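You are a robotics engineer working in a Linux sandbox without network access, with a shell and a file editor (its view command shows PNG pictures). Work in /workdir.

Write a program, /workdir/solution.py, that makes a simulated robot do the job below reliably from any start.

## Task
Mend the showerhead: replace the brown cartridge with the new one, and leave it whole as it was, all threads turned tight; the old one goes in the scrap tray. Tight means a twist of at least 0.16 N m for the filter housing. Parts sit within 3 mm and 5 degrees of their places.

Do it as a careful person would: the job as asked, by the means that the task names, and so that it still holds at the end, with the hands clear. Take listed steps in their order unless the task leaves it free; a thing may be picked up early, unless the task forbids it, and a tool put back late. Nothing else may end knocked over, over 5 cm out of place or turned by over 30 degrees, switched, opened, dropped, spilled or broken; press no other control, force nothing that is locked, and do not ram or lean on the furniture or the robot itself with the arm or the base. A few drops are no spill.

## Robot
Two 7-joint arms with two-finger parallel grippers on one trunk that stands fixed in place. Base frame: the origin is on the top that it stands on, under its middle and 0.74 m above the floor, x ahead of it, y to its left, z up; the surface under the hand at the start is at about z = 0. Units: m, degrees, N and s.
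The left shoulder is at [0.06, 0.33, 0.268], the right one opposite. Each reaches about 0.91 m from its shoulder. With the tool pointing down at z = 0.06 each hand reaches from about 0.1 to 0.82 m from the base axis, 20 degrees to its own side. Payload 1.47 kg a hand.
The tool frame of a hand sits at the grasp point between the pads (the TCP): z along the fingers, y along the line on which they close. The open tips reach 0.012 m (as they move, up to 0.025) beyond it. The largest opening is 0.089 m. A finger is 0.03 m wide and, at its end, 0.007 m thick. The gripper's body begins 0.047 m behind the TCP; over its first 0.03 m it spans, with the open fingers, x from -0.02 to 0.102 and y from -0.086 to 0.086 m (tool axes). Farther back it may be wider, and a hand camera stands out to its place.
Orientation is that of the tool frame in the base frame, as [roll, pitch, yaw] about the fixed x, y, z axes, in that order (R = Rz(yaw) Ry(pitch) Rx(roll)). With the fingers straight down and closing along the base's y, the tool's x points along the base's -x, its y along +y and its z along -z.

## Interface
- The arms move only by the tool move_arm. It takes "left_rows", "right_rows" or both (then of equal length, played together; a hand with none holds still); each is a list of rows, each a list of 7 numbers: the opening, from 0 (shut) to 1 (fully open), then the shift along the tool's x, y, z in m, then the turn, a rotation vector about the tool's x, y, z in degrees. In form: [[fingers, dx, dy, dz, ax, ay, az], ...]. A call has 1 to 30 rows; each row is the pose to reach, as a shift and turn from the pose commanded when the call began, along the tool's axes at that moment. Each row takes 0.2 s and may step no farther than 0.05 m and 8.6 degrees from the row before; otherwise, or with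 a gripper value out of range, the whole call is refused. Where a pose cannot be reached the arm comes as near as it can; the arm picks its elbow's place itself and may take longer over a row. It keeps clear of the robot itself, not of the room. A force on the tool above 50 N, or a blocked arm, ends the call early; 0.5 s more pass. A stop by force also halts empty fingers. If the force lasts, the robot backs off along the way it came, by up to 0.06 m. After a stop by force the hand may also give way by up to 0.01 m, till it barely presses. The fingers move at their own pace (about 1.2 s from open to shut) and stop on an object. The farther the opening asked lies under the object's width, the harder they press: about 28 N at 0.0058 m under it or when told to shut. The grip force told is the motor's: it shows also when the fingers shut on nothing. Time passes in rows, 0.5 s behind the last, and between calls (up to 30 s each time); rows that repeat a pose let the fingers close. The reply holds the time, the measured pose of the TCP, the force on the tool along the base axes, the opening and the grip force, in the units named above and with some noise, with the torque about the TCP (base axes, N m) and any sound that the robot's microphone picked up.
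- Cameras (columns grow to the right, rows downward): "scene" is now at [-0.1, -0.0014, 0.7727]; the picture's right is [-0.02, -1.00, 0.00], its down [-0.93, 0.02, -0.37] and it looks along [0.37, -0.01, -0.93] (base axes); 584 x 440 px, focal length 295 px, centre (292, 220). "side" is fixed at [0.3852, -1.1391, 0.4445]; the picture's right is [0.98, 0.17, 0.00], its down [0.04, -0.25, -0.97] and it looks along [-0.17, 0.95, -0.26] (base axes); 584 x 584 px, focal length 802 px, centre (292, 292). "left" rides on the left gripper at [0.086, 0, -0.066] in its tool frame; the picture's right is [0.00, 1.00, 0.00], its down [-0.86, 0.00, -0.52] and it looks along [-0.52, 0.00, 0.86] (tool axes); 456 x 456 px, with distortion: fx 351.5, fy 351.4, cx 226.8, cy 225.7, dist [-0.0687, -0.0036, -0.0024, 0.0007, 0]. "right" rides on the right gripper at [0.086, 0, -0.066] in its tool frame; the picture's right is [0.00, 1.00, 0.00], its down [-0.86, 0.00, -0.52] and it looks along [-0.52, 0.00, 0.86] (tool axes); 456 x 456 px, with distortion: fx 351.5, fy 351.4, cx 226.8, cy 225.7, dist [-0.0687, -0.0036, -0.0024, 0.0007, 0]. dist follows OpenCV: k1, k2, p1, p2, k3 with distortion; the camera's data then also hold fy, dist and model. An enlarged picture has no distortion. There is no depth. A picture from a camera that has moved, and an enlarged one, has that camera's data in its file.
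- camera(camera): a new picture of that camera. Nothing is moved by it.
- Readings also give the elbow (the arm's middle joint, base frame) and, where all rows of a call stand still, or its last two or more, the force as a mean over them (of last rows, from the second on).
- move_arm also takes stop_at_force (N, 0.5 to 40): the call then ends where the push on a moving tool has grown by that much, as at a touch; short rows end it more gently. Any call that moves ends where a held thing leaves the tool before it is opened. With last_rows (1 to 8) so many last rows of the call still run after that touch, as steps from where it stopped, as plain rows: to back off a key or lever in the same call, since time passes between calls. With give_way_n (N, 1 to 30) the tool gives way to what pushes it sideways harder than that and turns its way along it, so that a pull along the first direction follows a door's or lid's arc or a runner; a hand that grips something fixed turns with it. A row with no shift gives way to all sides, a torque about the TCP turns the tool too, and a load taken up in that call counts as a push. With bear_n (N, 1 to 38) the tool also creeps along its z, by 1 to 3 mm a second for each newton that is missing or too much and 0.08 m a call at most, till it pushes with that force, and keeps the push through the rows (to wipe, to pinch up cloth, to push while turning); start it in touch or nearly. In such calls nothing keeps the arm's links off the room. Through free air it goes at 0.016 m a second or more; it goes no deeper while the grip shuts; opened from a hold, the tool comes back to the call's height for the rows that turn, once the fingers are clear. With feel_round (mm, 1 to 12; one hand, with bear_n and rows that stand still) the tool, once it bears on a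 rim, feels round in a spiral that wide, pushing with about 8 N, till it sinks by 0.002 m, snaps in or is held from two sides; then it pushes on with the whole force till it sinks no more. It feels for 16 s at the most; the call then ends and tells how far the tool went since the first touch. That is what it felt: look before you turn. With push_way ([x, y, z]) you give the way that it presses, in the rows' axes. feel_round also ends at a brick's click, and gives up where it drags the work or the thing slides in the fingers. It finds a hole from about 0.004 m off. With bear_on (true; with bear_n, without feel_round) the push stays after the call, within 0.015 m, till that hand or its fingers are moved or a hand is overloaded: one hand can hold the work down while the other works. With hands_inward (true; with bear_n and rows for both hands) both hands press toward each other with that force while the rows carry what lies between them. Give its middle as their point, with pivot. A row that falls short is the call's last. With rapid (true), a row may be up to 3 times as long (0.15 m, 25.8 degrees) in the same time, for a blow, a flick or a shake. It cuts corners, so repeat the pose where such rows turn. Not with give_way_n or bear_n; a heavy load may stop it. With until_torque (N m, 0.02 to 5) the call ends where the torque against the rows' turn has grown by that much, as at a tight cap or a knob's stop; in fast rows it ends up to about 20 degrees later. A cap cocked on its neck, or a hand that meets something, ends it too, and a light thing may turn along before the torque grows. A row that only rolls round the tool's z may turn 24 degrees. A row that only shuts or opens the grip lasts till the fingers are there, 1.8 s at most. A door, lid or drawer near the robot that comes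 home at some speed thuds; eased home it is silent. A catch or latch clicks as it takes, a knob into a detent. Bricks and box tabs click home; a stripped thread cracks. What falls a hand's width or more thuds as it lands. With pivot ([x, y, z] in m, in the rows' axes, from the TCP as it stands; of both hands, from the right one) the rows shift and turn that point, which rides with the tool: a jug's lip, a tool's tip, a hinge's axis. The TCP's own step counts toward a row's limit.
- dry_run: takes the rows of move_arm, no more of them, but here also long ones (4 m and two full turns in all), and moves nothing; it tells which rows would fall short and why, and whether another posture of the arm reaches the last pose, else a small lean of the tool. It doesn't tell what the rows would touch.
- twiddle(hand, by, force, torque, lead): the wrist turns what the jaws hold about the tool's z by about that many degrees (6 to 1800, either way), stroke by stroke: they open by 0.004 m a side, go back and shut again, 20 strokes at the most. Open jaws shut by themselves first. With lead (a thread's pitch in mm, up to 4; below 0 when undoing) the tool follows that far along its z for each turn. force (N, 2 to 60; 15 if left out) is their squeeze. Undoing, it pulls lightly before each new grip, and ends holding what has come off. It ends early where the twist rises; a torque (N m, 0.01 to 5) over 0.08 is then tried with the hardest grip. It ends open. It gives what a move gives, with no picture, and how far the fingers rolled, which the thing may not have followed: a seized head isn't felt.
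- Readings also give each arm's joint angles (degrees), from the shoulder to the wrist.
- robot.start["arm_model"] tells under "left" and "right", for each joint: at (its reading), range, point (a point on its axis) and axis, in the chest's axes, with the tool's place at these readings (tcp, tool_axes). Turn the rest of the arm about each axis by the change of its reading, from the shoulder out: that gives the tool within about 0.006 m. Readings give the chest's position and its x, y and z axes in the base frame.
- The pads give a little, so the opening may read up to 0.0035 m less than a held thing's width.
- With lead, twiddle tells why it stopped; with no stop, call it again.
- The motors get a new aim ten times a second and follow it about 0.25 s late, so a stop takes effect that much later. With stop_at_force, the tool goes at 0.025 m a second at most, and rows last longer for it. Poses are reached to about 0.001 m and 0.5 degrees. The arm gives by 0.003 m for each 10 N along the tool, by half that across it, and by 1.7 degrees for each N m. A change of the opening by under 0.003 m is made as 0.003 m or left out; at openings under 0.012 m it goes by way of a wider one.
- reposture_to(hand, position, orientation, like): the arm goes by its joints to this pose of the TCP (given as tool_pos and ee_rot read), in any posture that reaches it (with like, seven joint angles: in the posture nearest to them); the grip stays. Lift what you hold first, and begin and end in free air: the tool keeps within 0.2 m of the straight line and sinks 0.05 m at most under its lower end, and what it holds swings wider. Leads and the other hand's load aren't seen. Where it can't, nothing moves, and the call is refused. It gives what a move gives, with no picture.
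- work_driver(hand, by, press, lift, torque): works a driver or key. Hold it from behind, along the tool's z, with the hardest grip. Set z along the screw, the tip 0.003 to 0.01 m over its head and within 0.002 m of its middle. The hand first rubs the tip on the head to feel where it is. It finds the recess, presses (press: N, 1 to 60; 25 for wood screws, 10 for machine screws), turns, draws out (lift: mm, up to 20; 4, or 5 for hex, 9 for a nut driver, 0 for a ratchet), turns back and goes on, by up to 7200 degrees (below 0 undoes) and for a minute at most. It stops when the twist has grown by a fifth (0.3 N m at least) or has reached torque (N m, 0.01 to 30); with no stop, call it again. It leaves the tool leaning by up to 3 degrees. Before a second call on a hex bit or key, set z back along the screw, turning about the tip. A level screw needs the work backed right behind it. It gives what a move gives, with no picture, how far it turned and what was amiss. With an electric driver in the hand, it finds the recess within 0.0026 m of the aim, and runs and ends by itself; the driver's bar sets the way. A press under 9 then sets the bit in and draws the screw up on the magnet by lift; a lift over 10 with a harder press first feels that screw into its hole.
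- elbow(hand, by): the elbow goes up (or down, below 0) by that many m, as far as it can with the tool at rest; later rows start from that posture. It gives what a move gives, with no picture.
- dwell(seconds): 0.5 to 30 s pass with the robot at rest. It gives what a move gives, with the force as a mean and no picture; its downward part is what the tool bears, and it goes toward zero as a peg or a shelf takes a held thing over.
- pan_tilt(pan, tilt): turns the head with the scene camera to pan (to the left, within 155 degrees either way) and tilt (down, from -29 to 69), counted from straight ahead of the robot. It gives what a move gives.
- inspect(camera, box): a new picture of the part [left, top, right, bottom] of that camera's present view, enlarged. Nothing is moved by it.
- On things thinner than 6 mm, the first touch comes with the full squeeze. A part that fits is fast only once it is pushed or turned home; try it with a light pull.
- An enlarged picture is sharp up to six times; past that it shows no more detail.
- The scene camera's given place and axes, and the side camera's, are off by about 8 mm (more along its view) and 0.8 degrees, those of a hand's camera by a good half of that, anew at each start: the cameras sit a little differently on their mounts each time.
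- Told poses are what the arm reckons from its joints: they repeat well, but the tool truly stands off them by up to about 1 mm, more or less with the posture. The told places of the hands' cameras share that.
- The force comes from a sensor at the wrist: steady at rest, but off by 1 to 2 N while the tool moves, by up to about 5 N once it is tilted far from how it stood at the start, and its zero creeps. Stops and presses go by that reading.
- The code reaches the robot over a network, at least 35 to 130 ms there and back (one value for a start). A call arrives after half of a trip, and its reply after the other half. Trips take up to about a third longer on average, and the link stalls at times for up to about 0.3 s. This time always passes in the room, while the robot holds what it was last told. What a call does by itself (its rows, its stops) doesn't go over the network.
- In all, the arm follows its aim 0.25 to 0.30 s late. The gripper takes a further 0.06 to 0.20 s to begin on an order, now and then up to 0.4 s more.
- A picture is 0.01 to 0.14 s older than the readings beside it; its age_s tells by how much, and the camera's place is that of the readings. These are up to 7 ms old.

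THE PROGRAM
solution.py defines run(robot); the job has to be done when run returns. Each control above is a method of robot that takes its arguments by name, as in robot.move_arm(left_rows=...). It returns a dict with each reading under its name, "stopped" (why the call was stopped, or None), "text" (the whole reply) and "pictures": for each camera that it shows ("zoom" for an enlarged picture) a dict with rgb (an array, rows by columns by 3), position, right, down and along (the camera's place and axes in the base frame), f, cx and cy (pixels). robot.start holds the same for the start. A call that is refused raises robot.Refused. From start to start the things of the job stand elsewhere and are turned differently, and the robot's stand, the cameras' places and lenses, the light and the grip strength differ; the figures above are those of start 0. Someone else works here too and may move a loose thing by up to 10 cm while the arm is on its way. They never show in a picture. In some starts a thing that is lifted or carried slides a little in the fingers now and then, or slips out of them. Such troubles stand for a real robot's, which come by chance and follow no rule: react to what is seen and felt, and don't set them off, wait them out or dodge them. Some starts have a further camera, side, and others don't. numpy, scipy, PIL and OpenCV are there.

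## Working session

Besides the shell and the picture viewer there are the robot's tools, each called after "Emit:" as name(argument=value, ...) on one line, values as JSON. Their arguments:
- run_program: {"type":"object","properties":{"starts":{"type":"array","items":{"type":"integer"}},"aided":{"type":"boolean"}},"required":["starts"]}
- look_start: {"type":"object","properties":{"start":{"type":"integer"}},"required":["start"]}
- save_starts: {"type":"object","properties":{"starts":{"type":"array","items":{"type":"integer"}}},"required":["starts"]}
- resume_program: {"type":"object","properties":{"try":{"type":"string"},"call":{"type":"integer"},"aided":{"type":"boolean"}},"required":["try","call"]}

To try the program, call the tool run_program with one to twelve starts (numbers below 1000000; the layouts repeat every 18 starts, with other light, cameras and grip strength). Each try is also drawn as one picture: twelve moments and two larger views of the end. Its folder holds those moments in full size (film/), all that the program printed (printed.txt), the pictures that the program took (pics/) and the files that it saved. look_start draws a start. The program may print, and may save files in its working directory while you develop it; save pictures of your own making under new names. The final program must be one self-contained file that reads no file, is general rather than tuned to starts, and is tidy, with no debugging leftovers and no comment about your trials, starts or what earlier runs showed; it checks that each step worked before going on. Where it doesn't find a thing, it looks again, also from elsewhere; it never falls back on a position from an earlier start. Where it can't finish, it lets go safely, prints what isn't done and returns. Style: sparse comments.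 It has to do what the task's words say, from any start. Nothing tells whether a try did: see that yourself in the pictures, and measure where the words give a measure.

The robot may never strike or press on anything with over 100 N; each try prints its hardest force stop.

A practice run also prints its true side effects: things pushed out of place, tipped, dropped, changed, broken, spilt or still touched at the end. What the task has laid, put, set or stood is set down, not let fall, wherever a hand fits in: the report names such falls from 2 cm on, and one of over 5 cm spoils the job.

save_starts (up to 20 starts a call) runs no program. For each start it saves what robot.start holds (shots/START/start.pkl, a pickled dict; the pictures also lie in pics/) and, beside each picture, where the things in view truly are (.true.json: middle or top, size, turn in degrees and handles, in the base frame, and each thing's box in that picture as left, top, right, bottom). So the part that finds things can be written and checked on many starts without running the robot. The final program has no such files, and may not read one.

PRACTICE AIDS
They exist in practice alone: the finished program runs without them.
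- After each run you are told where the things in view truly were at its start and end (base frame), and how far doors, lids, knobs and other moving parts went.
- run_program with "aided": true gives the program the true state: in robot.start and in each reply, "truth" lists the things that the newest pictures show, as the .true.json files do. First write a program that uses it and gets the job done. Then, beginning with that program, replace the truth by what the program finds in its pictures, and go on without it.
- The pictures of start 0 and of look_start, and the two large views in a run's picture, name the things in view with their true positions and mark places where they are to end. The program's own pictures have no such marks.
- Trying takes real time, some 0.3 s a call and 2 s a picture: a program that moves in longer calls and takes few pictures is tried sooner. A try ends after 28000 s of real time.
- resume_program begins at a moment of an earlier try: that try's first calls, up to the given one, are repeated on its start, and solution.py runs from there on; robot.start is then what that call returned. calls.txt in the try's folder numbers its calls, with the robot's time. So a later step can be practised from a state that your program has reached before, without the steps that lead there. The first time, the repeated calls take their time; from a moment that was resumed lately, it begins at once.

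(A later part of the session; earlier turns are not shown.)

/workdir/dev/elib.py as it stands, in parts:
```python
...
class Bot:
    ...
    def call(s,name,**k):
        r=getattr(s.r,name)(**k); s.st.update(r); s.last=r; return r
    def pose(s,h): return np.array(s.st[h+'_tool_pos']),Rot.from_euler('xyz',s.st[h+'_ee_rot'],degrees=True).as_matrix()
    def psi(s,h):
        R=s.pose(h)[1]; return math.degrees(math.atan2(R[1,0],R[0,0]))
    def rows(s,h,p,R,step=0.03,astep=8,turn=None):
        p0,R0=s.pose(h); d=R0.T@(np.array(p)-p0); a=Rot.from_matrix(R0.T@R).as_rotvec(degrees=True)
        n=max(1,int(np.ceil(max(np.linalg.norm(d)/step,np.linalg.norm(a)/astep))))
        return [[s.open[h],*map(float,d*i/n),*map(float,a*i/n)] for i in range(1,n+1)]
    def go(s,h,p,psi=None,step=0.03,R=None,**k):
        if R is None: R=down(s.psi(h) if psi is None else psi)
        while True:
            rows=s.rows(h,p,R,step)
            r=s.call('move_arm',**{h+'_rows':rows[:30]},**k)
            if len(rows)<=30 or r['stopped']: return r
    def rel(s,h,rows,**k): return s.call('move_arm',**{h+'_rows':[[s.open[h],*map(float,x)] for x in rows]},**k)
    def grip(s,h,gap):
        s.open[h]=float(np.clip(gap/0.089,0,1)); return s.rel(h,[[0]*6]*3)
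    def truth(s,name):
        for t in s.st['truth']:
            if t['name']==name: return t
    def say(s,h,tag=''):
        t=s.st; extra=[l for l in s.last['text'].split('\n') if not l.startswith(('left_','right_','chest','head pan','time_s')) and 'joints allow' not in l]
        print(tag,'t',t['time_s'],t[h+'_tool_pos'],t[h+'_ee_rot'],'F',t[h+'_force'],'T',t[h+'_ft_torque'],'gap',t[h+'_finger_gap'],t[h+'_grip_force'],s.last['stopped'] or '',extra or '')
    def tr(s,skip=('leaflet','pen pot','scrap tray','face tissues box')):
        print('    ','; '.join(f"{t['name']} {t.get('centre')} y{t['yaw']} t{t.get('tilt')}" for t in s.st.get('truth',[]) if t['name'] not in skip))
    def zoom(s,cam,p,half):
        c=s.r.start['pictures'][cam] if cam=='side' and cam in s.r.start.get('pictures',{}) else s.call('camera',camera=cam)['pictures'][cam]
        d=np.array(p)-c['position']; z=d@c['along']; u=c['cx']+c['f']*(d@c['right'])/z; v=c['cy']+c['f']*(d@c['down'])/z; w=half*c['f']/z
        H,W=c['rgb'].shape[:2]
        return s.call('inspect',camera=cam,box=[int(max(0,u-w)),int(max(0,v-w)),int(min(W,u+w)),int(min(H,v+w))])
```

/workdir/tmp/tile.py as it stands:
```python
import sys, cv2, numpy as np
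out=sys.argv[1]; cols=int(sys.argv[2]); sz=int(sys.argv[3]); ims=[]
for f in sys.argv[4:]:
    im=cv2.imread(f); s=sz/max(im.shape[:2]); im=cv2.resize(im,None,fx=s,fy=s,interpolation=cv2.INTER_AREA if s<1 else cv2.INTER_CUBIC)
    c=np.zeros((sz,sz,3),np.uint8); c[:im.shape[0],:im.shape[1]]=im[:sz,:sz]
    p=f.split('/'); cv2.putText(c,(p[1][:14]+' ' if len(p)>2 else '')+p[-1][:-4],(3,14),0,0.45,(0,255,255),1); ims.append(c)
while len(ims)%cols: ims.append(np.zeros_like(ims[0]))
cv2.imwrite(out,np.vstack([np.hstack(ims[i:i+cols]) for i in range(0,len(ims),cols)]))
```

Emit:
run_program(starts=[0], aided=true)

```text
start 0: the program ran to its end; ended at 30 s after 24 calls; force stops 0; side effects: none; picture: runs/003_start0/film.png
truly, at the start (base frame, m): spray head middle [0.208, -0.071, 0.028], turned -42.0 degrees; new cartridge middle [0.134, -0.234, 0.027], turned -86.0 degrees; filter housing middle [0.208, -0.071, 0.088], turned -42.0 degrees; scrap tray top [0.171, 0.155, 0.004], turned -120.0 degrees; leaflet middle [0.475, -0.182, 0.133], turned -101.0 degrees; pen pot middle [0.365, 0.13, 0.05], turned -97.0 degrees
truly, at the end (base frame, m): spray head middle [0.208, -0.072, 0.028], turned -25.0 degrees; new cartridge middle [0.134, -0.234, 0.027], turned -86.0 degrees; filter housing middle [0.208, -0.072, 0.088], turned 40.0 degrees; scrap tray top [0.171, 0.155, 0.004], turned -120.0 degrees; scrap tray middle [0.171, 0.155, 0.011], turned -120.0 degrees; pen pot middle [0.365, 0.13, 0.05], turned -97.0 degrees; leaflet middle [0.475, -0.182, 0.133], turned -101.0 degrees
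07, -0.071, 0.088] y-25.0 t0
bear t 16.9 [0.2078, -0.0717, 0.0947] [180.0, 0.1, -102.2] F [-3.0, 7.5, 14.2] T [0.14, 0.08, -0.05] gap 0.057 28.0  
     spray head [0.207, -0.071, 0.028] y-26.0 t0; new cartridge [0.134, -0.234, 0.027] y-86.0 t0; filter housing [0.207, -0.071, 0.088] y-25.0 t0
turn t 18.3 [0.2078, -0.072, 0.095] [180.0, 0.1, -94.4] F [-2.8, 8.1, 14.3] T [0.04, 0.1, -0.27] gap 0.057 27.7  
     spray head [0.207, -0.072, 0.028] y-25.0 t0; new cartridge [0.134, -0.234, 0.027] y-86.0 t0; filter housing [0.207, -0.072, 0.088] y-17.0 t0
turn t 19.7 [0.2079, -0.0722, 0.095] [-180.0, 0.1, -86.5] F [-3.2, 6.6, 15.7] T [0.12, 0.1, -0.18] gap 0.057 27.8  
     spray head [0.207, -0.072, 0.028] y-25.0 t0; new cartridge [0.134, -0.234, 0.027] y-86.0 t0; filter housing [0.207, -0.072, 0.088] y-9.0 t0
turn t 21.1 [0.2079, -0.0723, 0.0951] [-180.0, 0.1, -78.2] F [-3.0, 6.3, 15.6] T [0.17, 0.11, -0.1] gap 0.057 27.9  
     spray head [0.207, -0.072, 0.028] y-25.0 t0; new cartridge [0.134, -0.234, 0.027] y-86.0 t0; filter housing [0.207, -0.072, 0.088] y-1.0 t0
turn t 22.5 [0.2081, -0.0724, 0.0952] [-180.0, 0.1, -70.3] F [-2.9, 6.2, 15.4] T [0.17, 0.16, -0.05] gap 0.057 28.2  
     spray head [0.207, -0.072, 0.028] y-25.0 t0; new cartridge [0.134, -0.234, 0.027] y-86.0 t0; filter housing [0.207, -0.072, 0.088] y7.0 t0
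turn t 23.9 [0.2082, -0.0725, 0.0952] [180.0, 0.1, -62.3] F [-2.9, 4.9, 12.8] T [0.17, 0.12, -0.05] gap 0.057 27.5  
     spray head [0.207, -0.072, 0.028] y-25.0 t0; new cartridge [0.134, -0.234, 0.027] y-86.0 t0; filter housing [0.207, -0.072, 0.088] y15.0 t0
turn t 25.3 [0.2083, -0.0727, 0.0951] [180.0, 0.1, -54.1] F [-2.8, 6.1, 15.3] T [0.2, 0.18, -0.06] gap 0.057 27.7  
     spray head [0.207, -0.072, 0.028] y-25.0 t0; new cartridge [0.134, -0.234, 0.027] y-86.0 t0; filter housing [0.207, -0.072, 0.088] y24.0 t0
turn t 26.6 [0.2084, -0.0728, 0.0952] [-179.9, 0.0, -46.1] F [-3.1, 6.2, 15.0] T [0.18, 0.13, -0.06] gap 0.057 27.7  
     spray head [0.208, -0.072, 0.028] y-25.0 t0; new cartridge [0.134, -0.234, 0.027] y-86.0 t0; filter housing [0.208, -0.072, 0.088] y31.0 t0
turn t 28.0 [0.2085, -0.0729, 0.0952] [-179.9, 0.0, -38.0] F [-3.5, 6.2, 15.4] T [0.17, 0.11, -0.05] gap 0.057 27.1  
     spray head [0.208, -0.072, 0.028] y-25.0 t0; new cartridge [0.134, -0.234, 0.027] y-86.0 t0; filter housing [0.208, -0.073, 0.088] y40.0 t0
 t 30.1 [0.2084, -0.0728, 0.0952] [-179.9, 0.0, -37.9] F [-0.4, 0.1, 0.2] T [-0.01, -0.05, 0.0] gap 0.0701 0.0
```

```bash
cd /workdir; head -16 runs/003_start0/printed.txt | cut -c1-200; python3 tmp/tile.py tmp/t.png 3 456 runs/003_start0/pics/0[0-9][1-9]*.png runs/003_start0/film/05*
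```

```text
 t 2.5 [0.2076, -0.0708, 0.3303] [179.9, -0.1, -119.9] F [0.4, 0.0, -0.2] T [0.0, 0.06, 0.0] gap 0.089 0.0  
 t 3.9 [0.208, -0.0716, 0.2197] [180.0, 0.2, -119.9] F [0.6, -0.3, 0.0] T [0.03, 0.09, 0.01] gap 0.089 0.0  
 t 5.0 [0.2083, -0.0703, 0.1599] [179.9, 0.0, -120.5] F [0.3, 0.2, -0.5] T [-0.02, 0.06, -0.01] gap 0.089 0.0  
 t 9.8 [0.2079, -0.0713, 0.0944] [179.9, 0.0, -120.2] F [0.3, 0.0, -0.1] T [0.0, 0.05, 0.0] gap 0.0749 0.1  
grip t 11.7 [0.2083, -0.0714, 0.0948] [-180.0, 0.0, -120.1] F [0.5, 0.0, 0.1] T [0.0, 0.05, 0.0] gap 0.057 27.4  
     spray head [0.208, -0.071, 0.028] y-42.0 t0; new cartridge [0.134, -0.234, 0.027] y-86.0 t0; filter housing [0.208, -0.071, 0.088] y-42.0 t0
turn t 12.9 [0.208, -0.0714, 0.0948] [-180.0, 0.1, -114.1] F [0.0, 0.4, 0.1] T [-0.04, -0.01, -0.12] gap 0.057 27.4  
     spray head [0.208, -0.071, 0.028] y-37.0 t0; new cartridge [0.134, -0.234, 0.027] y-86.0 t0; filter housing [0.208, -0.071, 0.088] y-37.0 t0
turn t 14.1 [0.2077, -0.0715, 0.0948] [180.0, 0.2, -108.3] F [-0.2, 0.7, 0.3] T [-0.04, -0.04, -0.12] gap 0.057 27.4  
     spray head [0.207, -0.071, 0.028] y-32.0 t0; new cartridge [0.134, -0.234, 0.027] y-86.0 t0; filter housing [0.207, -0.071, 0.088] y-31.0 t0
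turn t 15.3 [0.2077, -0.0715, 0.0948] [180.0, 0.0, -102.3] F [-0.1, 1.0, -0.2] T [-0.02, 0.0, -0.12] gap 0.057 27.8  
     spray head [0.207, -0.071, 0.028] y-26.0 t0; new cartridge [0.134, -0.234, 0.027] y-86.0 t0; filter housing [0.207, -0.071, 0.088] y-25.0 t0
bear t 16.9 [0.2078, -0.0717, 0.0947] [180.0, 0.1, -102.2] F [-3.0, 7.5, 14.2] T [0.14, 0.08, -0.05] gap 0.057 28.0  
     spray head [0.207, -0.071, 0.028] y-26.0 t0; new cartridge [0.134, -0.234, 0.027] y-86.0 t0; filter housing [0.207, -0.071, 0.088] y-25.0 t0
turn t 18.3 [0.2078, -0.072, 0.095] [180.0, 0.1, -94.4] F [-2.8, 8.1, 14.3] T [0.04, 0.1, -0.27] gap 0.057 27.7  
     spray head [0.207, -0.072, 0.028] y-25.0 t0; new cartridge [0.134, -0.234, 0.027] y-86.0 t0; filter housing [0.207, -0.072, 0.088] y-17.0 t0
```

View /workdir/tmp/t.png

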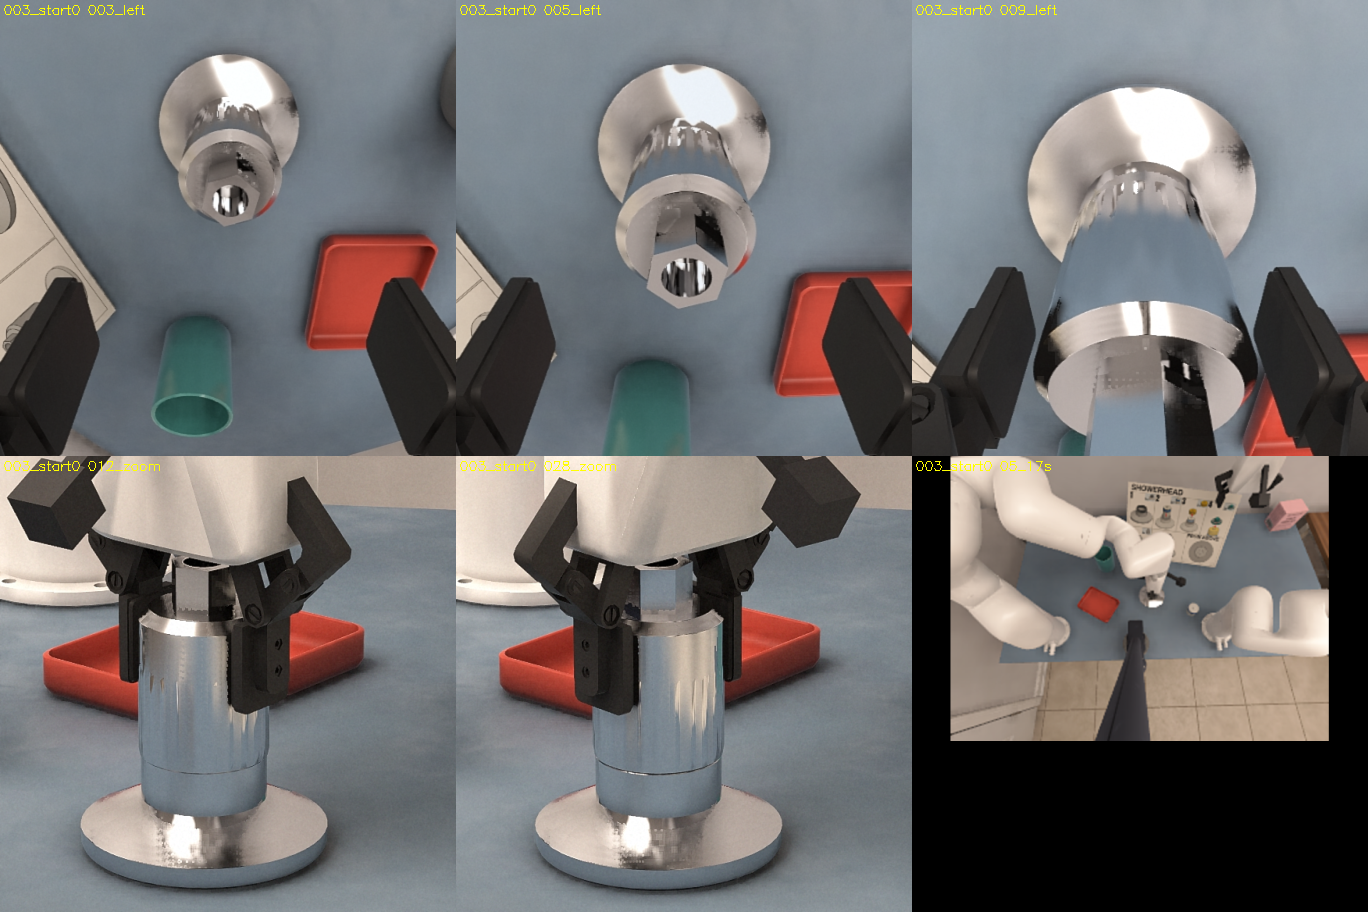

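```bash
cd /workdir; cat > dev/e2.py <<'E'
def run(robot):
    b=Bot(robot); h='left'
    c=np.array(b.truth('spray head')['centre'][:2])
    b.go(h,[*c,0.33],240); 
    p,R=b.pose(h); cmd=p.copy()
    rng=np.random.default_rng(0)
    for i in range(14):
        d=rng.uniform(-1,1,3)*[0.02,0.02,0.02,0,0,0.001,0.001,0.0003,0.0003,0.02,0,0.0005,0.0005,0][i]
        b.rel(h,[[*d,0,0,0]]); cmd=cmd+R@d; e1=b.pose(h)[0]-cmd; b.call('dwell',seconds=0.5)
        print(np.round(R@d*1000,1),np.round(e1*1000,1),np.round((b.pose(h)[0]-cmd)*1000,1),b.st[h+'_ee_rot'])
    b.go(h,[*c,0.16],240)
    b.grip(h,0.075)
    b.go(h,[*c,0.10],240,step=0.01); b.go(h,[*c,0.10],240)
    b.grip(h,0.0); b.say(h,'grip')
    b.rel(h,[[0]*6]*5,bear_n=20); b.say(h,'bear'); b.tr()
    b.rel(h,[[0,0,0,0,0,-3*k] for k in range(1,16)],bear_n=20); b.say(h,'turn'); b.tr()
    b.grip(h,0.07); b.say(h)
    for i in range(8):
        r=b.call('twiddle',hand=h,by=-180,force=28,lead=-1.5); b.say(h,'tw'); b.tr()
        if b.st[h+'_grip_force']>5: break
    b.zoom('side',[*c,0.08],0.1)
    b.open[h]=0
    p,R=b.pose(h)
    b.go(h,p+[0,0,0.01],step=0.003); b.say(h,'up'); b.tr()
    b.go(h,p+[0,0,0.09],step=0.01); b.say(h,'up'); b.tr()
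    b.zoom('side',[*c,0.1],0.1); b.call('camera',camera=h)
    b.go(h,p+[0.05,0.08,0.09],step=0.01); b.say(h,'up'); b.tr()
    b.zoom('side',[*c,0.06],0.06); b.call('camera',camera=h)
    b.go(h,p+[0.05,0.08,-0.02],step=0.01); 
    b.go(h,p+[0.05,0.08,-0.06],step=0.002,stop_at_force=3); b.say(h,'down'); b.tr()
    b.grip(h,0.089)
    b.go(h,p+[0.05,0.08,0.07]); b.go(h,[*c,0.17]); b.call('camera',camera=h)
    b.go(h,[*c,0.13]); b.call('camera',camera=h); print(b.st['truth'])
E
cat dev/elib.py dev/e2.py > solution.py
```

```text
(no output)
```

Emit:
run_program(starts=[0], aided=true)

```text
start 0: the program ran to its end; ended at 255 s after 61 calls; force stops 0; side effects: none; picture: runs/004_start0/film.png
truly, at the start (base frame, m): spray head middle [0.208, -0.071, 0.028], turned -42.0 degrees; new cartridge middle [0.134, -0.234, 0.027], turned -86.0 degrees; filter housing middle [0.208, -0.071, 0.088], turned -42.0 degrees; scrap tray top [0.171, 0.155, 0.004], turned -120.0 degrees; leaflet middle [0.475, -0.182, 0.133], turned -101.0 degrees; pen pot middle [0.365, 0.13, 0.05], turned -97.0 degrees
truly, at the end (base frame, m): spray head middle [0.205, -0.065, 0.028], turned -11.0 degrees; new cartridge middle [0.134, -0.234, 0.027], turned -86.0 degrees; vitamin cartridge middle [0.205, -0.064, 0.084], turned -11.0 degrees; strainer middle [0.205, -0.064, 0.098], turned -13.0 degrees; filter housing middle [0.256, 0.016, 0.044], turned 3.0 degrees; brown cartridge middle [0.205, -0.065, 0.051], turned -11.0 degrees; scrap tray top [0.171, 0.155, 0.004], turned -120.0 degrees; scrap tray middle [0.171, 0.155, 0.011], turned -120.0 degrees; pen pot middle [0.365, 0.13, 0.05], turned -97.0 degrees; leaflet middle [0.475, -0.182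, 0.133], turned -101.0 degrees
.3 [0.2559, 0.0158, 0.2083] [179.9, 0.2, -73.5] F [-0.3, -0.1, -0.3] T [0.01, -0.05, 0.0] gap 0.057 28.0  
     spray head [0.205, -0.065, 0.028] y-11.0 t0; new cartridge [0.134, -0.234, 0.027] y-86.0 t0; vitamin cartridge [0.205, -0.064, 0.084] y-11.0 t0; strainer [0.205, -0.064, 0.098] y-13.0 t0; filter housing [0.255, 0.018, 0.184] y3.0 t1; brown cartridge [0.205, -0.065, 0.051] y-11.0 t0
down t 248.4 [0.2568, 0.0142, 0.0681] [179.7, -0.1, -73.5] F [-0.9, 0.4, 0.8] T [-0.03, -0.08, 0.01] gap 0.057 27.8 stopped in row 17 (left hand): the force on the tool changed by as much as was asked; the commanded pose now lies on the row's line, as far along as the tool got ["stopped in row 17 (left hand): the force on the tool changed by as much as was asked; the commanded pose now lies on the row's line, as far along as the tool got"]
     spray head [0.205, -0.065, 0.028] y-11.0 t0; new cartridge [0.134, -0.234, 0.027] y-86.0 t0; vitamin cartridge [0.205, -0.064, 0.084] y-11.0 t0; strainer [0.205, -0.064, 0.098] y-13.0 t0; filter housing [0.255, 0.016, 0.044] y3.0 t1; brown cartridge [0.205, -0.065, 0.051] y-11.0 t0
[{'name': 'spray head', 'centre': [0.205, -0.065, 0.028], 'size': [0.11, 0.11, 0.056], 'yaw': -11.0, 'tilt': 0, 'foot_top_z': [0.0, 0.056]}, {'name': 'new cartridge', 'centre': [0.134, -0.234, 0.027], 'size': [0.042, 0.042, 0.054], 'yaw': -86.0, 'tilt': 0, 'foot_top_z': [0.0, 0.054]}, {'name': 'vitamin cartridge', 'centre': [0.205, -0.064, 0.084], 'size': [0.042, 0.042, 0.024], 'yaw': -11.0, 'tilt': 0, 'foot_top_z': [0.072, 0.096]}, {'name': 'strainer', 'centre': [0.205, -0.064, 0.098], 'size': [0.042, 0.042, 0.016], 'yaw': -13.0, 'tilt': 0, 'foot_top_z': [0.09, 0.106]}, {'name': 'filter housing', 'centre': [0.256, 0.016, 0.044], 'size':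 [0.058, 0.057, 0.087], 'yaw': 3.0, 'tilt': 0, 'foot_top_z': [0.0, 0.087]}, {'name': 'brown cartridge', 'centre': [0.205, -0.065, 0.051], 'size': [0.042, 0.042, 0.054], 'yaw': -11.0, 'tilt': 0, 'foot_top_z': [0.024, 0.078]}, {'name': 'scrap tray', 'top': [0.171, 0.155, 0.004], 'size': [0.136, 0.096], 'yaw': -120.0}, {'name': 'scrap tray', 'centre': [0.171, 0.155, 0.011], 'size': [0.15, 0.11, 0.022], 'yaw': -120.0, 'tilt': 0, 'foot_top_z': [0.0, 0.022]}, {'name': 'pen pot', 'centre': [0.365, 0.13, 0.05], 'size': [0.08, 0.078, 0.1], 'yaw': -97.0, 'tilt': 0, 'foot_top_z': [0.0, 0.1]}, {'name': 'leaflet', 'centre': [0.475, -0.182, 0.133], 'size': [0.42, 0.193, 0.265], 'yaw': -101.0, 'tilt': 0, 'foot_top_z': [0.0, 0.265]}]
```

```bash
cd /workdir; d=$(ls -d runs/* | tail -1); head -28 $d/printed.txt | cut -c1-330; python3 tmp/tile.py tmp/t.png 4 456 $(ls $d/pics/*.png | grep -v /000_)
```

```text
[ 5.2 -9.4 18.4] [ 0.3 -0.  -0.7] [ 0.2  0.2 -0.5] [180.0, 0.0, -120.0]
[ -1.2  23.  -16.5] [ 0.2  0.4 -0.1] [ 0.1 -0.1 -0.5] [180.0, 0.0, -120.0]
[-10.1   0.9  -1.8] [-0.  -0.6 -0.2] [-0.  -0.6 -0.3] [180.0, 0.0, -120.0]
[0. 0. 0.] [-0.  -0.6 -0.3] [-0.  -0.6 -0.3] [180.0, 0.0, -120.0]
[0. 0. 0.] [-0.  -0.6 -0.2] [-0.  -0.6 -0.3] [180.0, 0.0, -120.0]
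[-0.3  0.9 -0.1] [ 0.3 -0.5 -0.1] [ 0.3 -0.5 -0.1] [180.0, 0.0, -120.0]
[0.3 0.3 0.9] [-0.1 -0.6 -0.1] [-0.1 -0.6 -0.2] [180.0, 0.0, -120.0]
[ 0.   0.2 -0.1] [-0.3  0.1 -0.2] [-0.3  0.  -0.2] [180.0, 0.0, -120.0]
[ 0.  -0.1 -0.3] [-0.3  0.1  0.1] [-0.3  0.1  0.1] [180.0, 0.0, -120.0]
[-16.  -13.   -6.1] [ 0.3 -0.4 -0.4] [ 0.2 -0.3 -0.3] [180.0, 0.0, -120.0]
[0. 0. 0.] [ 0.2 -0.3 -0.3] [ 0.2 -0.3 -0.3] [180.0, 0.0, -120.0]
[-0.1 -0.2  0.2] [ 0.3 -0.1 -0.5] [ 0.3 -0.1 -0.5] [180.0, 0.0, -120.0]
[-0.3  0.2 -0.4] [ 0.6 -0.4 -0.1] [ 0.6 -0.4 -0.1] [180.0, 0.0, -120.0]
[0. 0. 0.] [ 0.6 -0.4 -0.1] [ 0.6 -0.4 -0.1] [180.0, 0.0, -120.0]
grip t 36.1 [0.2084, -0.0707, 0.1007] [180.0, 0.1, -119.9] F [2.0, -0.3, -0.1] T [0.02, -0.09, -0.01] gap 0.0563 27.6  
bear t 37.6 [0.2085, -0.071, 0.1006] [179.9, 0.1, -119.9] F [-1.4, 9.1, 18.7] T [0.18, 0.08, 0.01] gap 0.0563 28.4  
     spray head [0.208, -0.071, 0.028] y-42.0 t0; new cartridge [0.134, -0.234, 0.027] y-86.0 t0; filter housing [0.208, -0.071, 0.088] y-42.0 t0
turn t 41.2 [0.2085, -0.0721, 0.0993] [-179.7, -0.2, -75.4] F [-1.2, 7.8, 19.4] T [0.18, -0.09, -0.04] gap 0.057 27.9  
     spray head [0.208, -0.072, 0.028] y-42.0 t0; new cartridge [0.134, -0.234, 0.027] y-86.0 t0; filter housing [0.208, -0.072, 0.088] y1.0 t0
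 t 43.7 [0.2081, -0.0716, 0.0993] [-179.7, -0.3, -75.4] F [0.0, -0.1, -0.3] T [0.01, -0.01, 0.0] gap 0.0701 0.1  
tw t 66.4 [0.2083, -0.0712, 0.101] [-179.6, -0.4, -74.9] F [-0.2, 0.3, -0.3] T [-0.03, -0.02, 0.0] gap 0.071 0.0  ['fingers rolled: -180.0', 'strokes: 3']
     spray head [0.208, -0.071, 0.028] y-41.0 t0; new cartridge [0.134, -0.234, 0.027] y-86.0 t0; filter housing [0.208, -0.071, 0.09] y-179.0 t0
tw t 89.7 [0.2082, -0.0699, 0.1035] [-179.0, -0.5, -74.8] F [-0.2, -0.1, -0.2] T [0.02, -0.02, 0.0] gap 0.071 0.1  ['fingers rolled: -180.0', 'strokes: 3']
     spray head [0.208, -0.07, 0.028] y-40.0 t0; new cartridge [0.134, -0.234, 0.027] y-86.0 t0; filter housing [0.208, -0.07, 0.091] y1.0 t0
tw t 113.5 [0.2096, -0.0694, 0.1065] [-178.6, -0.7, -74.3] F [0.1, 0.0, 0.1] T [-0.01, 0.03, 0.0] gap 0.071 0.2  ['fingers rolled: -180.0', 'strokes: 3']
     spray head [0.209, -0.069, 0.028] y-38.0 t0; new cartridge [0.134, -0.234, 0.027] y-86.0 t0; filter housing [0.209, -0.069, 0.093] y-178.0 t0
tw t 137.9 [0.2098, -0.0698, 0.1104] [-178.6, -0.5, -73.9] F [0.0, -0.2, 0.3] T [0.03, 0.01, 0.0] gap 0.071 0.1  ['fingers rolled: -180.0', 'strokes: 3']
     spray head [0.21, -0.068, 0.028] y-37.0 t0; new cartridge [0.134, -0.234, 0.027] y-86.0 t0; filter housing [0.21, -0.068, 0.094] y3.0 t0
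```

View /workdir/tmp/t.png

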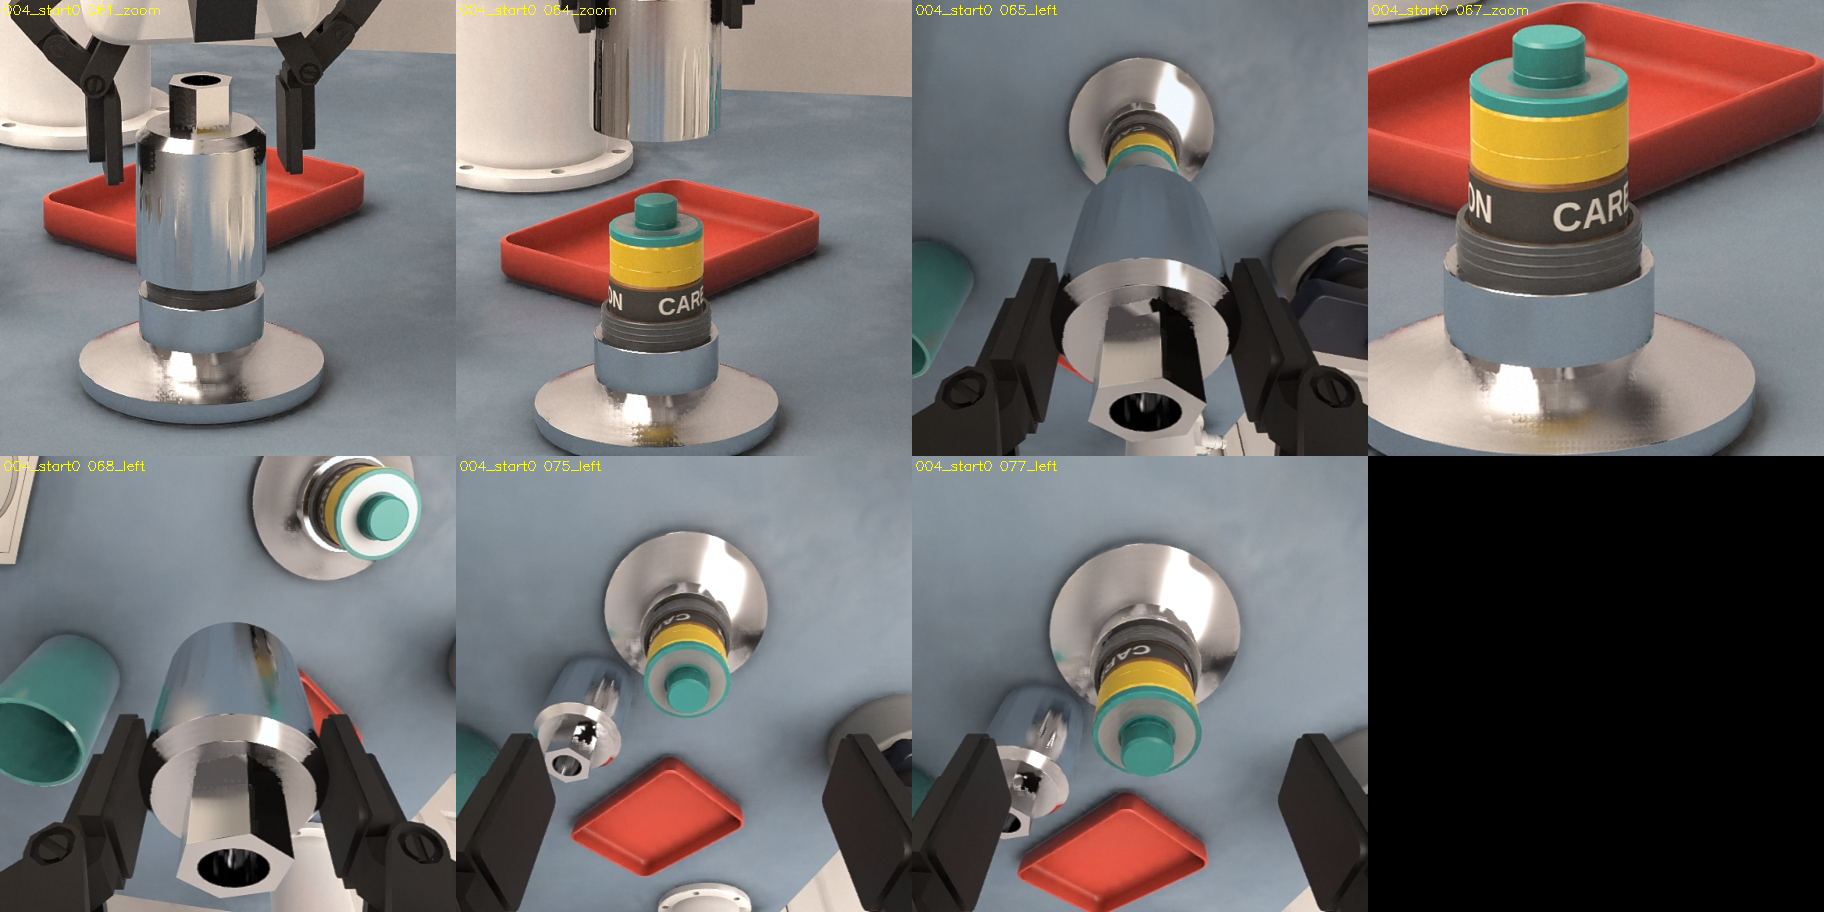

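```bash
cd /workdir; d=$(ls -d runs/* | tail -1); sed -n 29,42p $d/printed.txt | sed 's/new cartridge[^;]*;//' | cut -c1-300; cat $d/pics/067_zoom.json
```

```text
tw t 162.3 [0.2092, -0.0693, 0.1125] [-178.6, 0.0, -73.8] F [-0.4, 0.0, -0.3] T [-0.01, -0.05, 0.0] gap 0.071 0.1  ['fingers rolled: -180.0', 'strokes: 3']
     spray head [0.209, -0.068, 0.028] y-37.0 t0;  filter housing [0.209, -0.068, 0.096] y-176.0 t0
tw t 186.4 [0.2081, -0.0686, 0.1149] [-179.0, -0.1, -73.7] F [0.1, 0.1, 0.0] T [-0.01, 0.03, 0.01] gap 0.071 0.1  ['fingers rolled: -180.0', 'strokes: 3']
     spray head [0.208, -0.068, 0.028] y-11.0 t0;  filter housing [0.208, -0.068, 0.097] y3.0 t0
tw t 210.0 [0.2073, -0.0672, 0.1163] [-178.5, -0.4, -73.6] F [-0.4, -0.2, 0.2] T [0.03, -0.05, 0.01] gap 0.071 0.0  ['fingers rolled: -180.0', 'strokes: 3']
     spray head [0.207, -0.066, 0.028] y169.0 t0;  filter housing [0.207, -0.066, 0.097] y-177.0 t0
tw t 234.4 [0.2062, -0.0653, 0.1182] [-178.7, -0.3, -73.5] F [-0.3, 0.1, 0.3] T [-0.02, -0.04, 0.01] gap 0.071 0.1  ['fingers rolled: -180.0', 'strokes: 3']
     spray head [0.205, -0.063, 0.028] y-11.0 t0;  filter housing [0.205, -0.063, 0.097] y3.0 t0
up t 236.3 [0.206, -0.0651, 0.1285] [-179.8, -0.2, -73.5] F [-0.1, 0.6, -0.6] T [-0.09, -0.01, 0.0] gap 0.057 27.2  
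     spray head [0.205, -0.065, 0.028] y-11.0 t0;  filter housing [0.205, -0.063, 0.104] y3.0 t1
up t 238.5 [0.2064, -0.0662, 0.2081] [179.9, 0.2, -73.5] F [-0.1, 0.2, -0.7] T [-0.03, 0.0, 0.0] gap 0.057 27.7  
     spray head [0.205, -0.065, 0.028] y-11.0 t0;  filter housing [0.205, -0.064, 0.184] y3.0 t1
up t 241.3 [0.2559, 0.0158, 0.2083] [179.9, 0.2, -73.5] F [-0.3, -0.1, -0.3] T [0.01, -0.05, 0.0] gap 0.057 28.0  
     spray head [0.205, -0.065, 0.028] y-11.0 t0;  vitamin cartridge [0.205, -0.064, 0.084] y-11.0 t0; strainer [0.205, -0.064, 0.098] y-13.0 t0; filter housing [0.255, 0.018, 0.184] y3.0 t1; brown cartridge [0.205, -0.065, 0.051] y-11.0 t0
{"position": [0.3852, -1.1391, 0.4445], "right": [0.9846, 0.1748, 0.0], "down": [0.0449, -0.2527, -0.9665], "along": [-0.1689, 0.9516, -0.2566], "f": 5577.6, "cx": 236.4, "cy": -159.9, "age_s": 0.098}
```

```bash
cd /workdir; cat > tmp/q.py <<'E'
import pickle, numpy as np
from scipy.spatial.transform import Rotation as Rot
np.set_printoptions(precision=4, suppress=True, linewidth=200)
for s in range(18):
    d=pickle.load(open(f'shots/{s}/start.pkl','rb'))
    print(s, d['left_joint angles'], d['left_elbow'],'|', d['right_joint angles'],d['right_elbow'], list(d['pictures'])[-1], d['pictures']['scene']['f'],d['pictures']['left']['f'], d['pictures']['left']['rgb'].shape[0])
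for s in (0,5):
  d=pickle.load(open(f'shots/{s}/start.pkl','rb'))
  for h in ('left','right'):
    m=d['arm_model'][h]; P=np.array(m['point']); A=np.array(m['axis']); t=np.array(m['tcp']); T=np.array(m['tool_axes']).T
    for i in range(7):
        R=Rot.from_rotvec(-np.radians(m['at'][i])*A[i]/np.linalg.norm(A[i])).as_matrix(); o=P[i].copy()
        P[i+1:]=(P[i+1:]-o)@R.T+o; A[i+1:]=A[i+1:]@R.T; t=R@(t-o)+o; T=R@T
    print(h,P.round(4).tolist(),A.round(2).tolist(),t,T.round(3).tolist())
E
python3 tmp/q.py
```

```text
0 [27.9, 8.4, 12.4, 90.1, -1.8, 81.7, -139.4] [0.1369, 0.2761, 0.55] | [74.0, -53.7, -37.7, 123.7, -30.2, 101.6, -137.3] [0.033, -0.5419, 0.4749] side 295.1 351.5 456
1 [41.6, 18.8, 5.3, 88.1, -1.8, 73.2, -132.8] [0.1641, 0.2311, 0.529] | [-55.4, -24.4, 15.9, 119.3, 6.5, 84.3, 138.5] [0.0291, -0.26, 0.5561] side 290.4 351.5 456
2 [-42.9, -22.6, 6.8, 116.4, 2.6, 86.1, 143.3] [0.017, 0.2819, 0.559] | [46.8, 8.0, 4.5, 85.2, -0.6, 86.7, -128.7] [0.1201, -0.2599, 0.5511] side 254.2 351.5 456
3 [37.7, 11.5, 3.9, 83.1, -0.8, 85.5, -138.4] [0.1449, 0.2601, 0.5449] | [-59.4, -25.3, 26.3, 118.5, 11.0, 84.6, 143.6] [0.0381, -0.2469, 0.553] side 276.3 351.5 456
4 [-41.9, -17.6, 16.5, 122.4, 5.1, 74.6, 152.4] [0.04, 0.2921, 0.5631] | [44.4, 4.0, 4.6, 98.3, -0.3, 77.7, -130.8] [0.1091, -0.2761, 0.557] side 284.4 351.5 456
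5 [-45.9, -10.5, 23.3, 118.4, 4.4, 71.3, 155.6] [0.071, 0.3109, 0.5651] | [22.2, 32.0, 17.6, 66.0, -9.3, 83.3, -141.7] [0.2371, -0.2409, 0.4901] side 292.0 351.5 456
6 [20.0, 22.7, 22.3, 80.6, -8.6, 78.4, -137.5] [0.2009, 0.257, 0.5201] | [-68.8, -17.4, 42.5, 116.5, 12.0, 76.6, 149.6] [0.075, -0.2701, 0.5592] side 289.6 351.5 456
7 [72.7, -51.0, -53.4, 130.3, -38.7, 86.9, -145.1] [0.0392, 0.5408, 0.4769] | [1.9, 12.0, 30.1, 82.7, -6.0, 86.9, -148.2] [0.164, -0.3, 0.5449] side 240.9 351.5 456
8 [-30.9, -18.7, 3.2, 120.3, 1.1, 78.3, 152.0] [0.0241, 0.3048, 0.5621] | [88.0, 19.3, -55.3, 90.1, 16.1, 79.0, -148.9] [0.1079, -0.2069, 0.535] side 263.7 351.5 456
9 [60.9, -23.0, -22.1, 116.5, -8.5, 85.0, -138.8] [0.0441, 0.4012, 0.557] | [79.1, -34.3, -46.3, 123.0, -24.2, 82.9, -138.5] [0.0719, -0.4699, 0.531] side 302.9 351.5 456
10 [-70.2, -23.6, 38.3, 122.9, 14.9, 76.4, 142.3] [0.0639, 0.2439, 0.553] | [44.0, 3.9, 4.8, 91.2, -0.4, 84.9, -131.3] [0.1089, -0.277, 0.5571] side 277.2 351.5 456
11 [39.9, -12.1, -1.2, 112.2, -0.2, 79.9, -141.1] [0.053, 0.337, 0.5659] | [74.3, -41.7, -43.0, 126.7, -26.9, 86.7, -138.8] [0.0499, -0.5, 0.5121] side 250.9 351.5 456
12 [-30.7, -23.9, 12.2, 128.4, 5.1, 75.2, 159.2] [0.0039, 0.2838, 0.5571] | [42.6, 5.6, 7.6, 96.9, -0.6, 77.6, -129.8] [0.1141, -0.271, 0.5551] side 282.4 351.5 456
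13 [28.2, 10.0, 13.4, 85.9, -2.3, 84.4, -138.4] [0.1429, 0.2711, 0.548] | [-87.4, -14.7, -1.3, 124.9, -0.4, 69.9, 91.5] [0.0578, -0.3069, 0.5649] side 232.2 351.5 456
14 [-70.3, -15.1, -1.2, 122.9, -0.4, 72.2, 108.7] [0.0499, 0.3059, 0.565] | [45.9, 6.0, 4.6, 93.1, -0.5, 80.9, -129.6] [0.1148, -0.2681, 0.554] side 240.0 351.5 456
15 [-26.9, -16.7, 7.3, 119.8, 2.1, 76.9, 159.5] [0.0317, 0.3079, 0.564] | [43.1, 19.4, 4.4, 82.1, -1.4, 78.6, -132.6] [0.1641, -0.2271, 0.5271] side 229.6 351.5 456
16 [-67.3, -21.8, 38.1, 127.2, 14.1, 70.7, 144.1] [0.0629, 0.2529, 0.5549] | [43.0, 1.8, 4.5, 104.1, -0.1, 74.0, -132.5] [0.102, -0.2849, 0.5588] side 293.3 351.5 456
17 [-63.4, -23.6, 26.9, 117.6, 10.5, 83.8, 140.4] [0.0479, 0.253, 0.5549] | [43.1, 19.8, 4.6, 83.8, -1.6, 76.5, -132.1] [0.1659, -0.225, 0.5261] side 242.6 351.5 456
left [[0.06, 0.33, 0.0], [0.06, 0.33, 0.0], [0.06, 0.33, 0.293], [0.1125, 0.33, 0.293], [0.035, 0.33, 0.6355], [0.035, 0.33, 0.6355], [-0.041, 0.33, 0.7325]] [[0.0, 0.0, -1.0], [-0.0, 1.0, 0.0], [0.0, -0.0, -1.0], [0.0, 1.0, -0.0], [-0.0, -0.0, -1.0], [0.0, 1.0, -0.0], [0.0, -0.0, -1.0]] [-0.041   0.33    0.8823] [[-1.0, 0.0, -0.0], [-0.0, -1.0, 0.0], [-0.0, 0.0, 1.0]]
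right [[0.06, -0.33, 0.0], [0.06, -0.33, 0.0], [0.06, -0.33, 0.293], [0.1125, -0.33, 0.293], [0.035, -0.33, 0.6355], [0.035, -0.33, 0.6355], [-0.041, -0.33, 0.7324]] [[0.0, 0.0, 1.0], [-0.0, 1.0, 0.0], [-0.0, 0.0, 1.0], [0.0, 1.0, 0.0], [-0.0, -0.0, 1.0], [0.0, 1.0, 0.0], [-0.0, -0.0, 1.0]] [-0.0409 -0.33    0.8822] [[-1.0, -0.0, -0.0], [0.0, -1.0, -0.0], [-0.0, -0.0, 1.0]]
left [[0.06, 0.33, 0.0], [0.06, 0.33, 0.0], [0.06, 0.3299, 0.293], [0.1125, 0.33, 0.293], [0.035, 0.33, 0.6355], [0.035, 0.33, 0.6355], [-0.0409, 0.3301, 0.7324]] [[0.0, 0.0, -1.0], [-0.0, 1.0, 0.0], [-0.0, 0.0, -1.0], [-0.0, 1.0, -0.0], [0.0, -0.0, -1.0], [0.0, 1.0, -0.0], [-0.0, -0.0, -1.0]] [-0.0409  0.3301  0.8822] [[-1.0, -0.0, 0.0], [0.0, -1.0, 0.0], [0.0, 0.0, 1.0]]
right [[0.06, -0.33, 0.0], [0.06, -0.33, 0.0], [0.0601, -0.33, 0.293], [0.1125, -0.33, 0.293], [0.035, -0.33, 0.6355], [0.035, -0.33, 0.6355], [-0.0409, -0.33, 0.7324]] [[0.0, 0.0, 1.0], [-0.0, 1.0, 0.0], [-0.0, -0.0, 1.0], [-0.0, 1.0, -0.0], [0.0, 0.0, 1.0], [-0.0, 1.0, -0.0], [0.0, 0.0, 1.0]] [-0.0408 -0.3301  0.8822] [[-1.0, 0.0, 0.0], [-0.0, -1.0, 0.0], [0.0, 0.0, 1.0]]
```

```bash
cd /workdir; cat > tmp/gen.py <<'E'
import json,glob
L={}
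for s in range(18):
    T={}
    for f in glob.glob(f'shots/{s}/pics/*.true.json'):
        for t in json.load(open(f))['things']:
            if t['name'] in('spray head','new cartridge','scrap tray'): T[t['name']]=(t.get('centre') or t['top'])[:2]
    L[s]=T
print('LAY=',L)
E
python3 tmp/gen.py > dev/lay.py; cat > dev/e3.py <<'E'
def run(robot):
    b=Bot(robot)
    c=np.array(b.truth('spray head')['centre'][:2])
    s=min(LAY,key=lambda k:np.linalg.norm(np.array(LAY[k]['spray head'])-c)); why={}
    for name,z in(('spray head',0.064),('new cartridge',0.035),('scrap tray',0.045)):
        c=LAY[s][name]
        for h in('left','right'):
            sh=np.array([0.06,0.33 if h=='left' else -0.33]); d=np.array(c)-sh
            if np.linalg.norm(d)>0.8: continue
            p0,R0=b.pose(h); psi0=b.psi(h); d0=p0[:2]-sh
            a0=math.degrees(math.atan2(d0[1],d0[0])); a1=math.degrees(math.atan2(d[1],d[0]))
            rel0=(psi0-a0+180)%360-180; out=''
            for rel in range(-150,151,30):
                turn=(a1+rel)-(a0+rel0); rows=[]
                for f in(0.25,0.5,0.75,1):
                    a=math.radians(a0+(a1-a0)*f); r=np.linalg.norm(d0)+(np.linalg.norm(d)-np.linalg.norm(d0))*f
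                    p=np.array([sh[0]+r*math.cos(a),sh[1]+r*math.sin(a),p0[2]+(0.22-p0[2])*f])
                    rows.append([1,*(R0.T@(p-p0)),0,0,-turn*f])
                rows.append([0.6,*(R0.T@(np.array([*c,z])-p0)),0,0,-turn])
                t=robot.dry_run(**{h+'_rows':[list(map(float,x)) for x in rows]})['text']
                if 'short' not in t: out+='O'
                else:
                    out+='.' if 'row 5' not in t else ('x' if 'no clear posture' in t else 'p'); why[t[:400]]=1
            print(s,name[:5],h[0],'r=%.2f a=%.0f'%(np.linalg.norm(d),a1),out)
    for t in list(why)[::7]: print('#',t)
E
cat dev/elib.py dev/lay.py dev/e3.py > solution.py
```

```text
(no output)
```

Emit:
run_program(starts=[4,13], aided=true)

```text
start 4: the program crashed; ended at 1 s after 23 calls; force stops 0; side effects: none; picture: runs/005_start4/film.png
truly, at the start (base frame, m): spray head middle [0.198, 0.268, 0.028], turned -129.0 degrees; new cartridge middle [0.098, 0.121, 0.027], turned -39.0 degrees; filter housing middle [0.198, 0.268, 0.088], turned -129.0 degrees; pen pot middle [0.365, 0.53, 0.05], turned -97.0 degrees; leaflet middle [0.438, 0.2, 0.133], turned -82.0 degrees; scrap tray middle [0.095, 0.516, 0.011], turned -79.0 degrees
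truly, at the end (base frame, m): spray head middle [0.198, 0.268, 0.028], turned -129.0 degrees; new cartridge middle [0.098, 0.121, 0.027], turned -39.0 degrees; filter housing middle [0.198, 0.268, 0.088], turned -129.0 degrees; pen pot middle [0.365, 0.53, 0.05], turned -97.0 degrees; leaflet middle [0.438, 0.2, 0.133], turned -82.0 degrees; scrap tray middle [0.095, 0.516, 0.011], turned -79.0 degrees
4 spray l r=0.15 a=-24 ppxpppppxpx
4 spray r r=0.61 a=77 ...........
Traceback (most recent call last):
  File "solution.py", line 61, in run
    t=robot.dry_run(**{h+'_rows':[list(map(float,x)) for x in rows]})['text']
      ~~~~~~~~~~~~~^^^^^^^^^^^^^^^^^^^^^^^^^^^^^^^^^^^^^^^^^^^^^^^^^^
Refused: 409.595153531234 is not a number from -400 to 400

start 13: the program crashed; ended at 3 s after 55 calls; force stops 0; side effects: none; picture: runs/005_start13/film.png
truly, at the start (base frame, m): spray head middle [0.195, -0.346, 0.028], turned -107.0 degrees; new cartridge middle [0.2, -0.459, 0.027], turned -6.0 degrees; filter housing middle [0.195, -0.346, 0.088], turned -107.0 degrees; scrap tray top [0.136, -0.121, 0.004], turned 12.0 degrees; pen pot middle [0.365, 0.03, 0.05], turned -97.0 degrees; leaflet middle [0.459, -0.3, 0.133], turned -107.0 degrees
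truly, at the end (base frame, m): spray head middle [0.195, -0.346, 0.028], turned -107.0 degrees; new cartridge middle [0.2, -0.459, 0.027], turned -6.0 degrees; filter housing middle [0.195, -0.346, 0.088], turned -107.0 degrees; scrap tray top [0.136, -0.121, 0.004], turned 12.0 degrees; pen pot middle [0.365, 0.03, 0.05], turned -97.0 degrees; leaflet middle [0.459, -0.3, 0.133], turned -107.0 degrees
13 spray l r=0.69 a=-79 ...........
13 spray r r=0.14 a=-7 .x.xpppx..x
13 new c r r=0.19 a=-43 pOOOOOOOOOO
13 scrap l r=0.46 a=-80 OOOOOOOOOOO
Traceback (most recent call last):
  File "solution.py", line 61, in run
    t=robot.dry_run(**{h+'_rows':[list(map(float,x)) for x in rows]})['text']
      ~~~~~~~~~~~~~^^^^^^^^^^^^^^^^^^^^^^^^^^^^^^^^^^^^^^^^^^^^^^^^^^
Refused: -400.01689347810003 is not a number from -400 to 400
```

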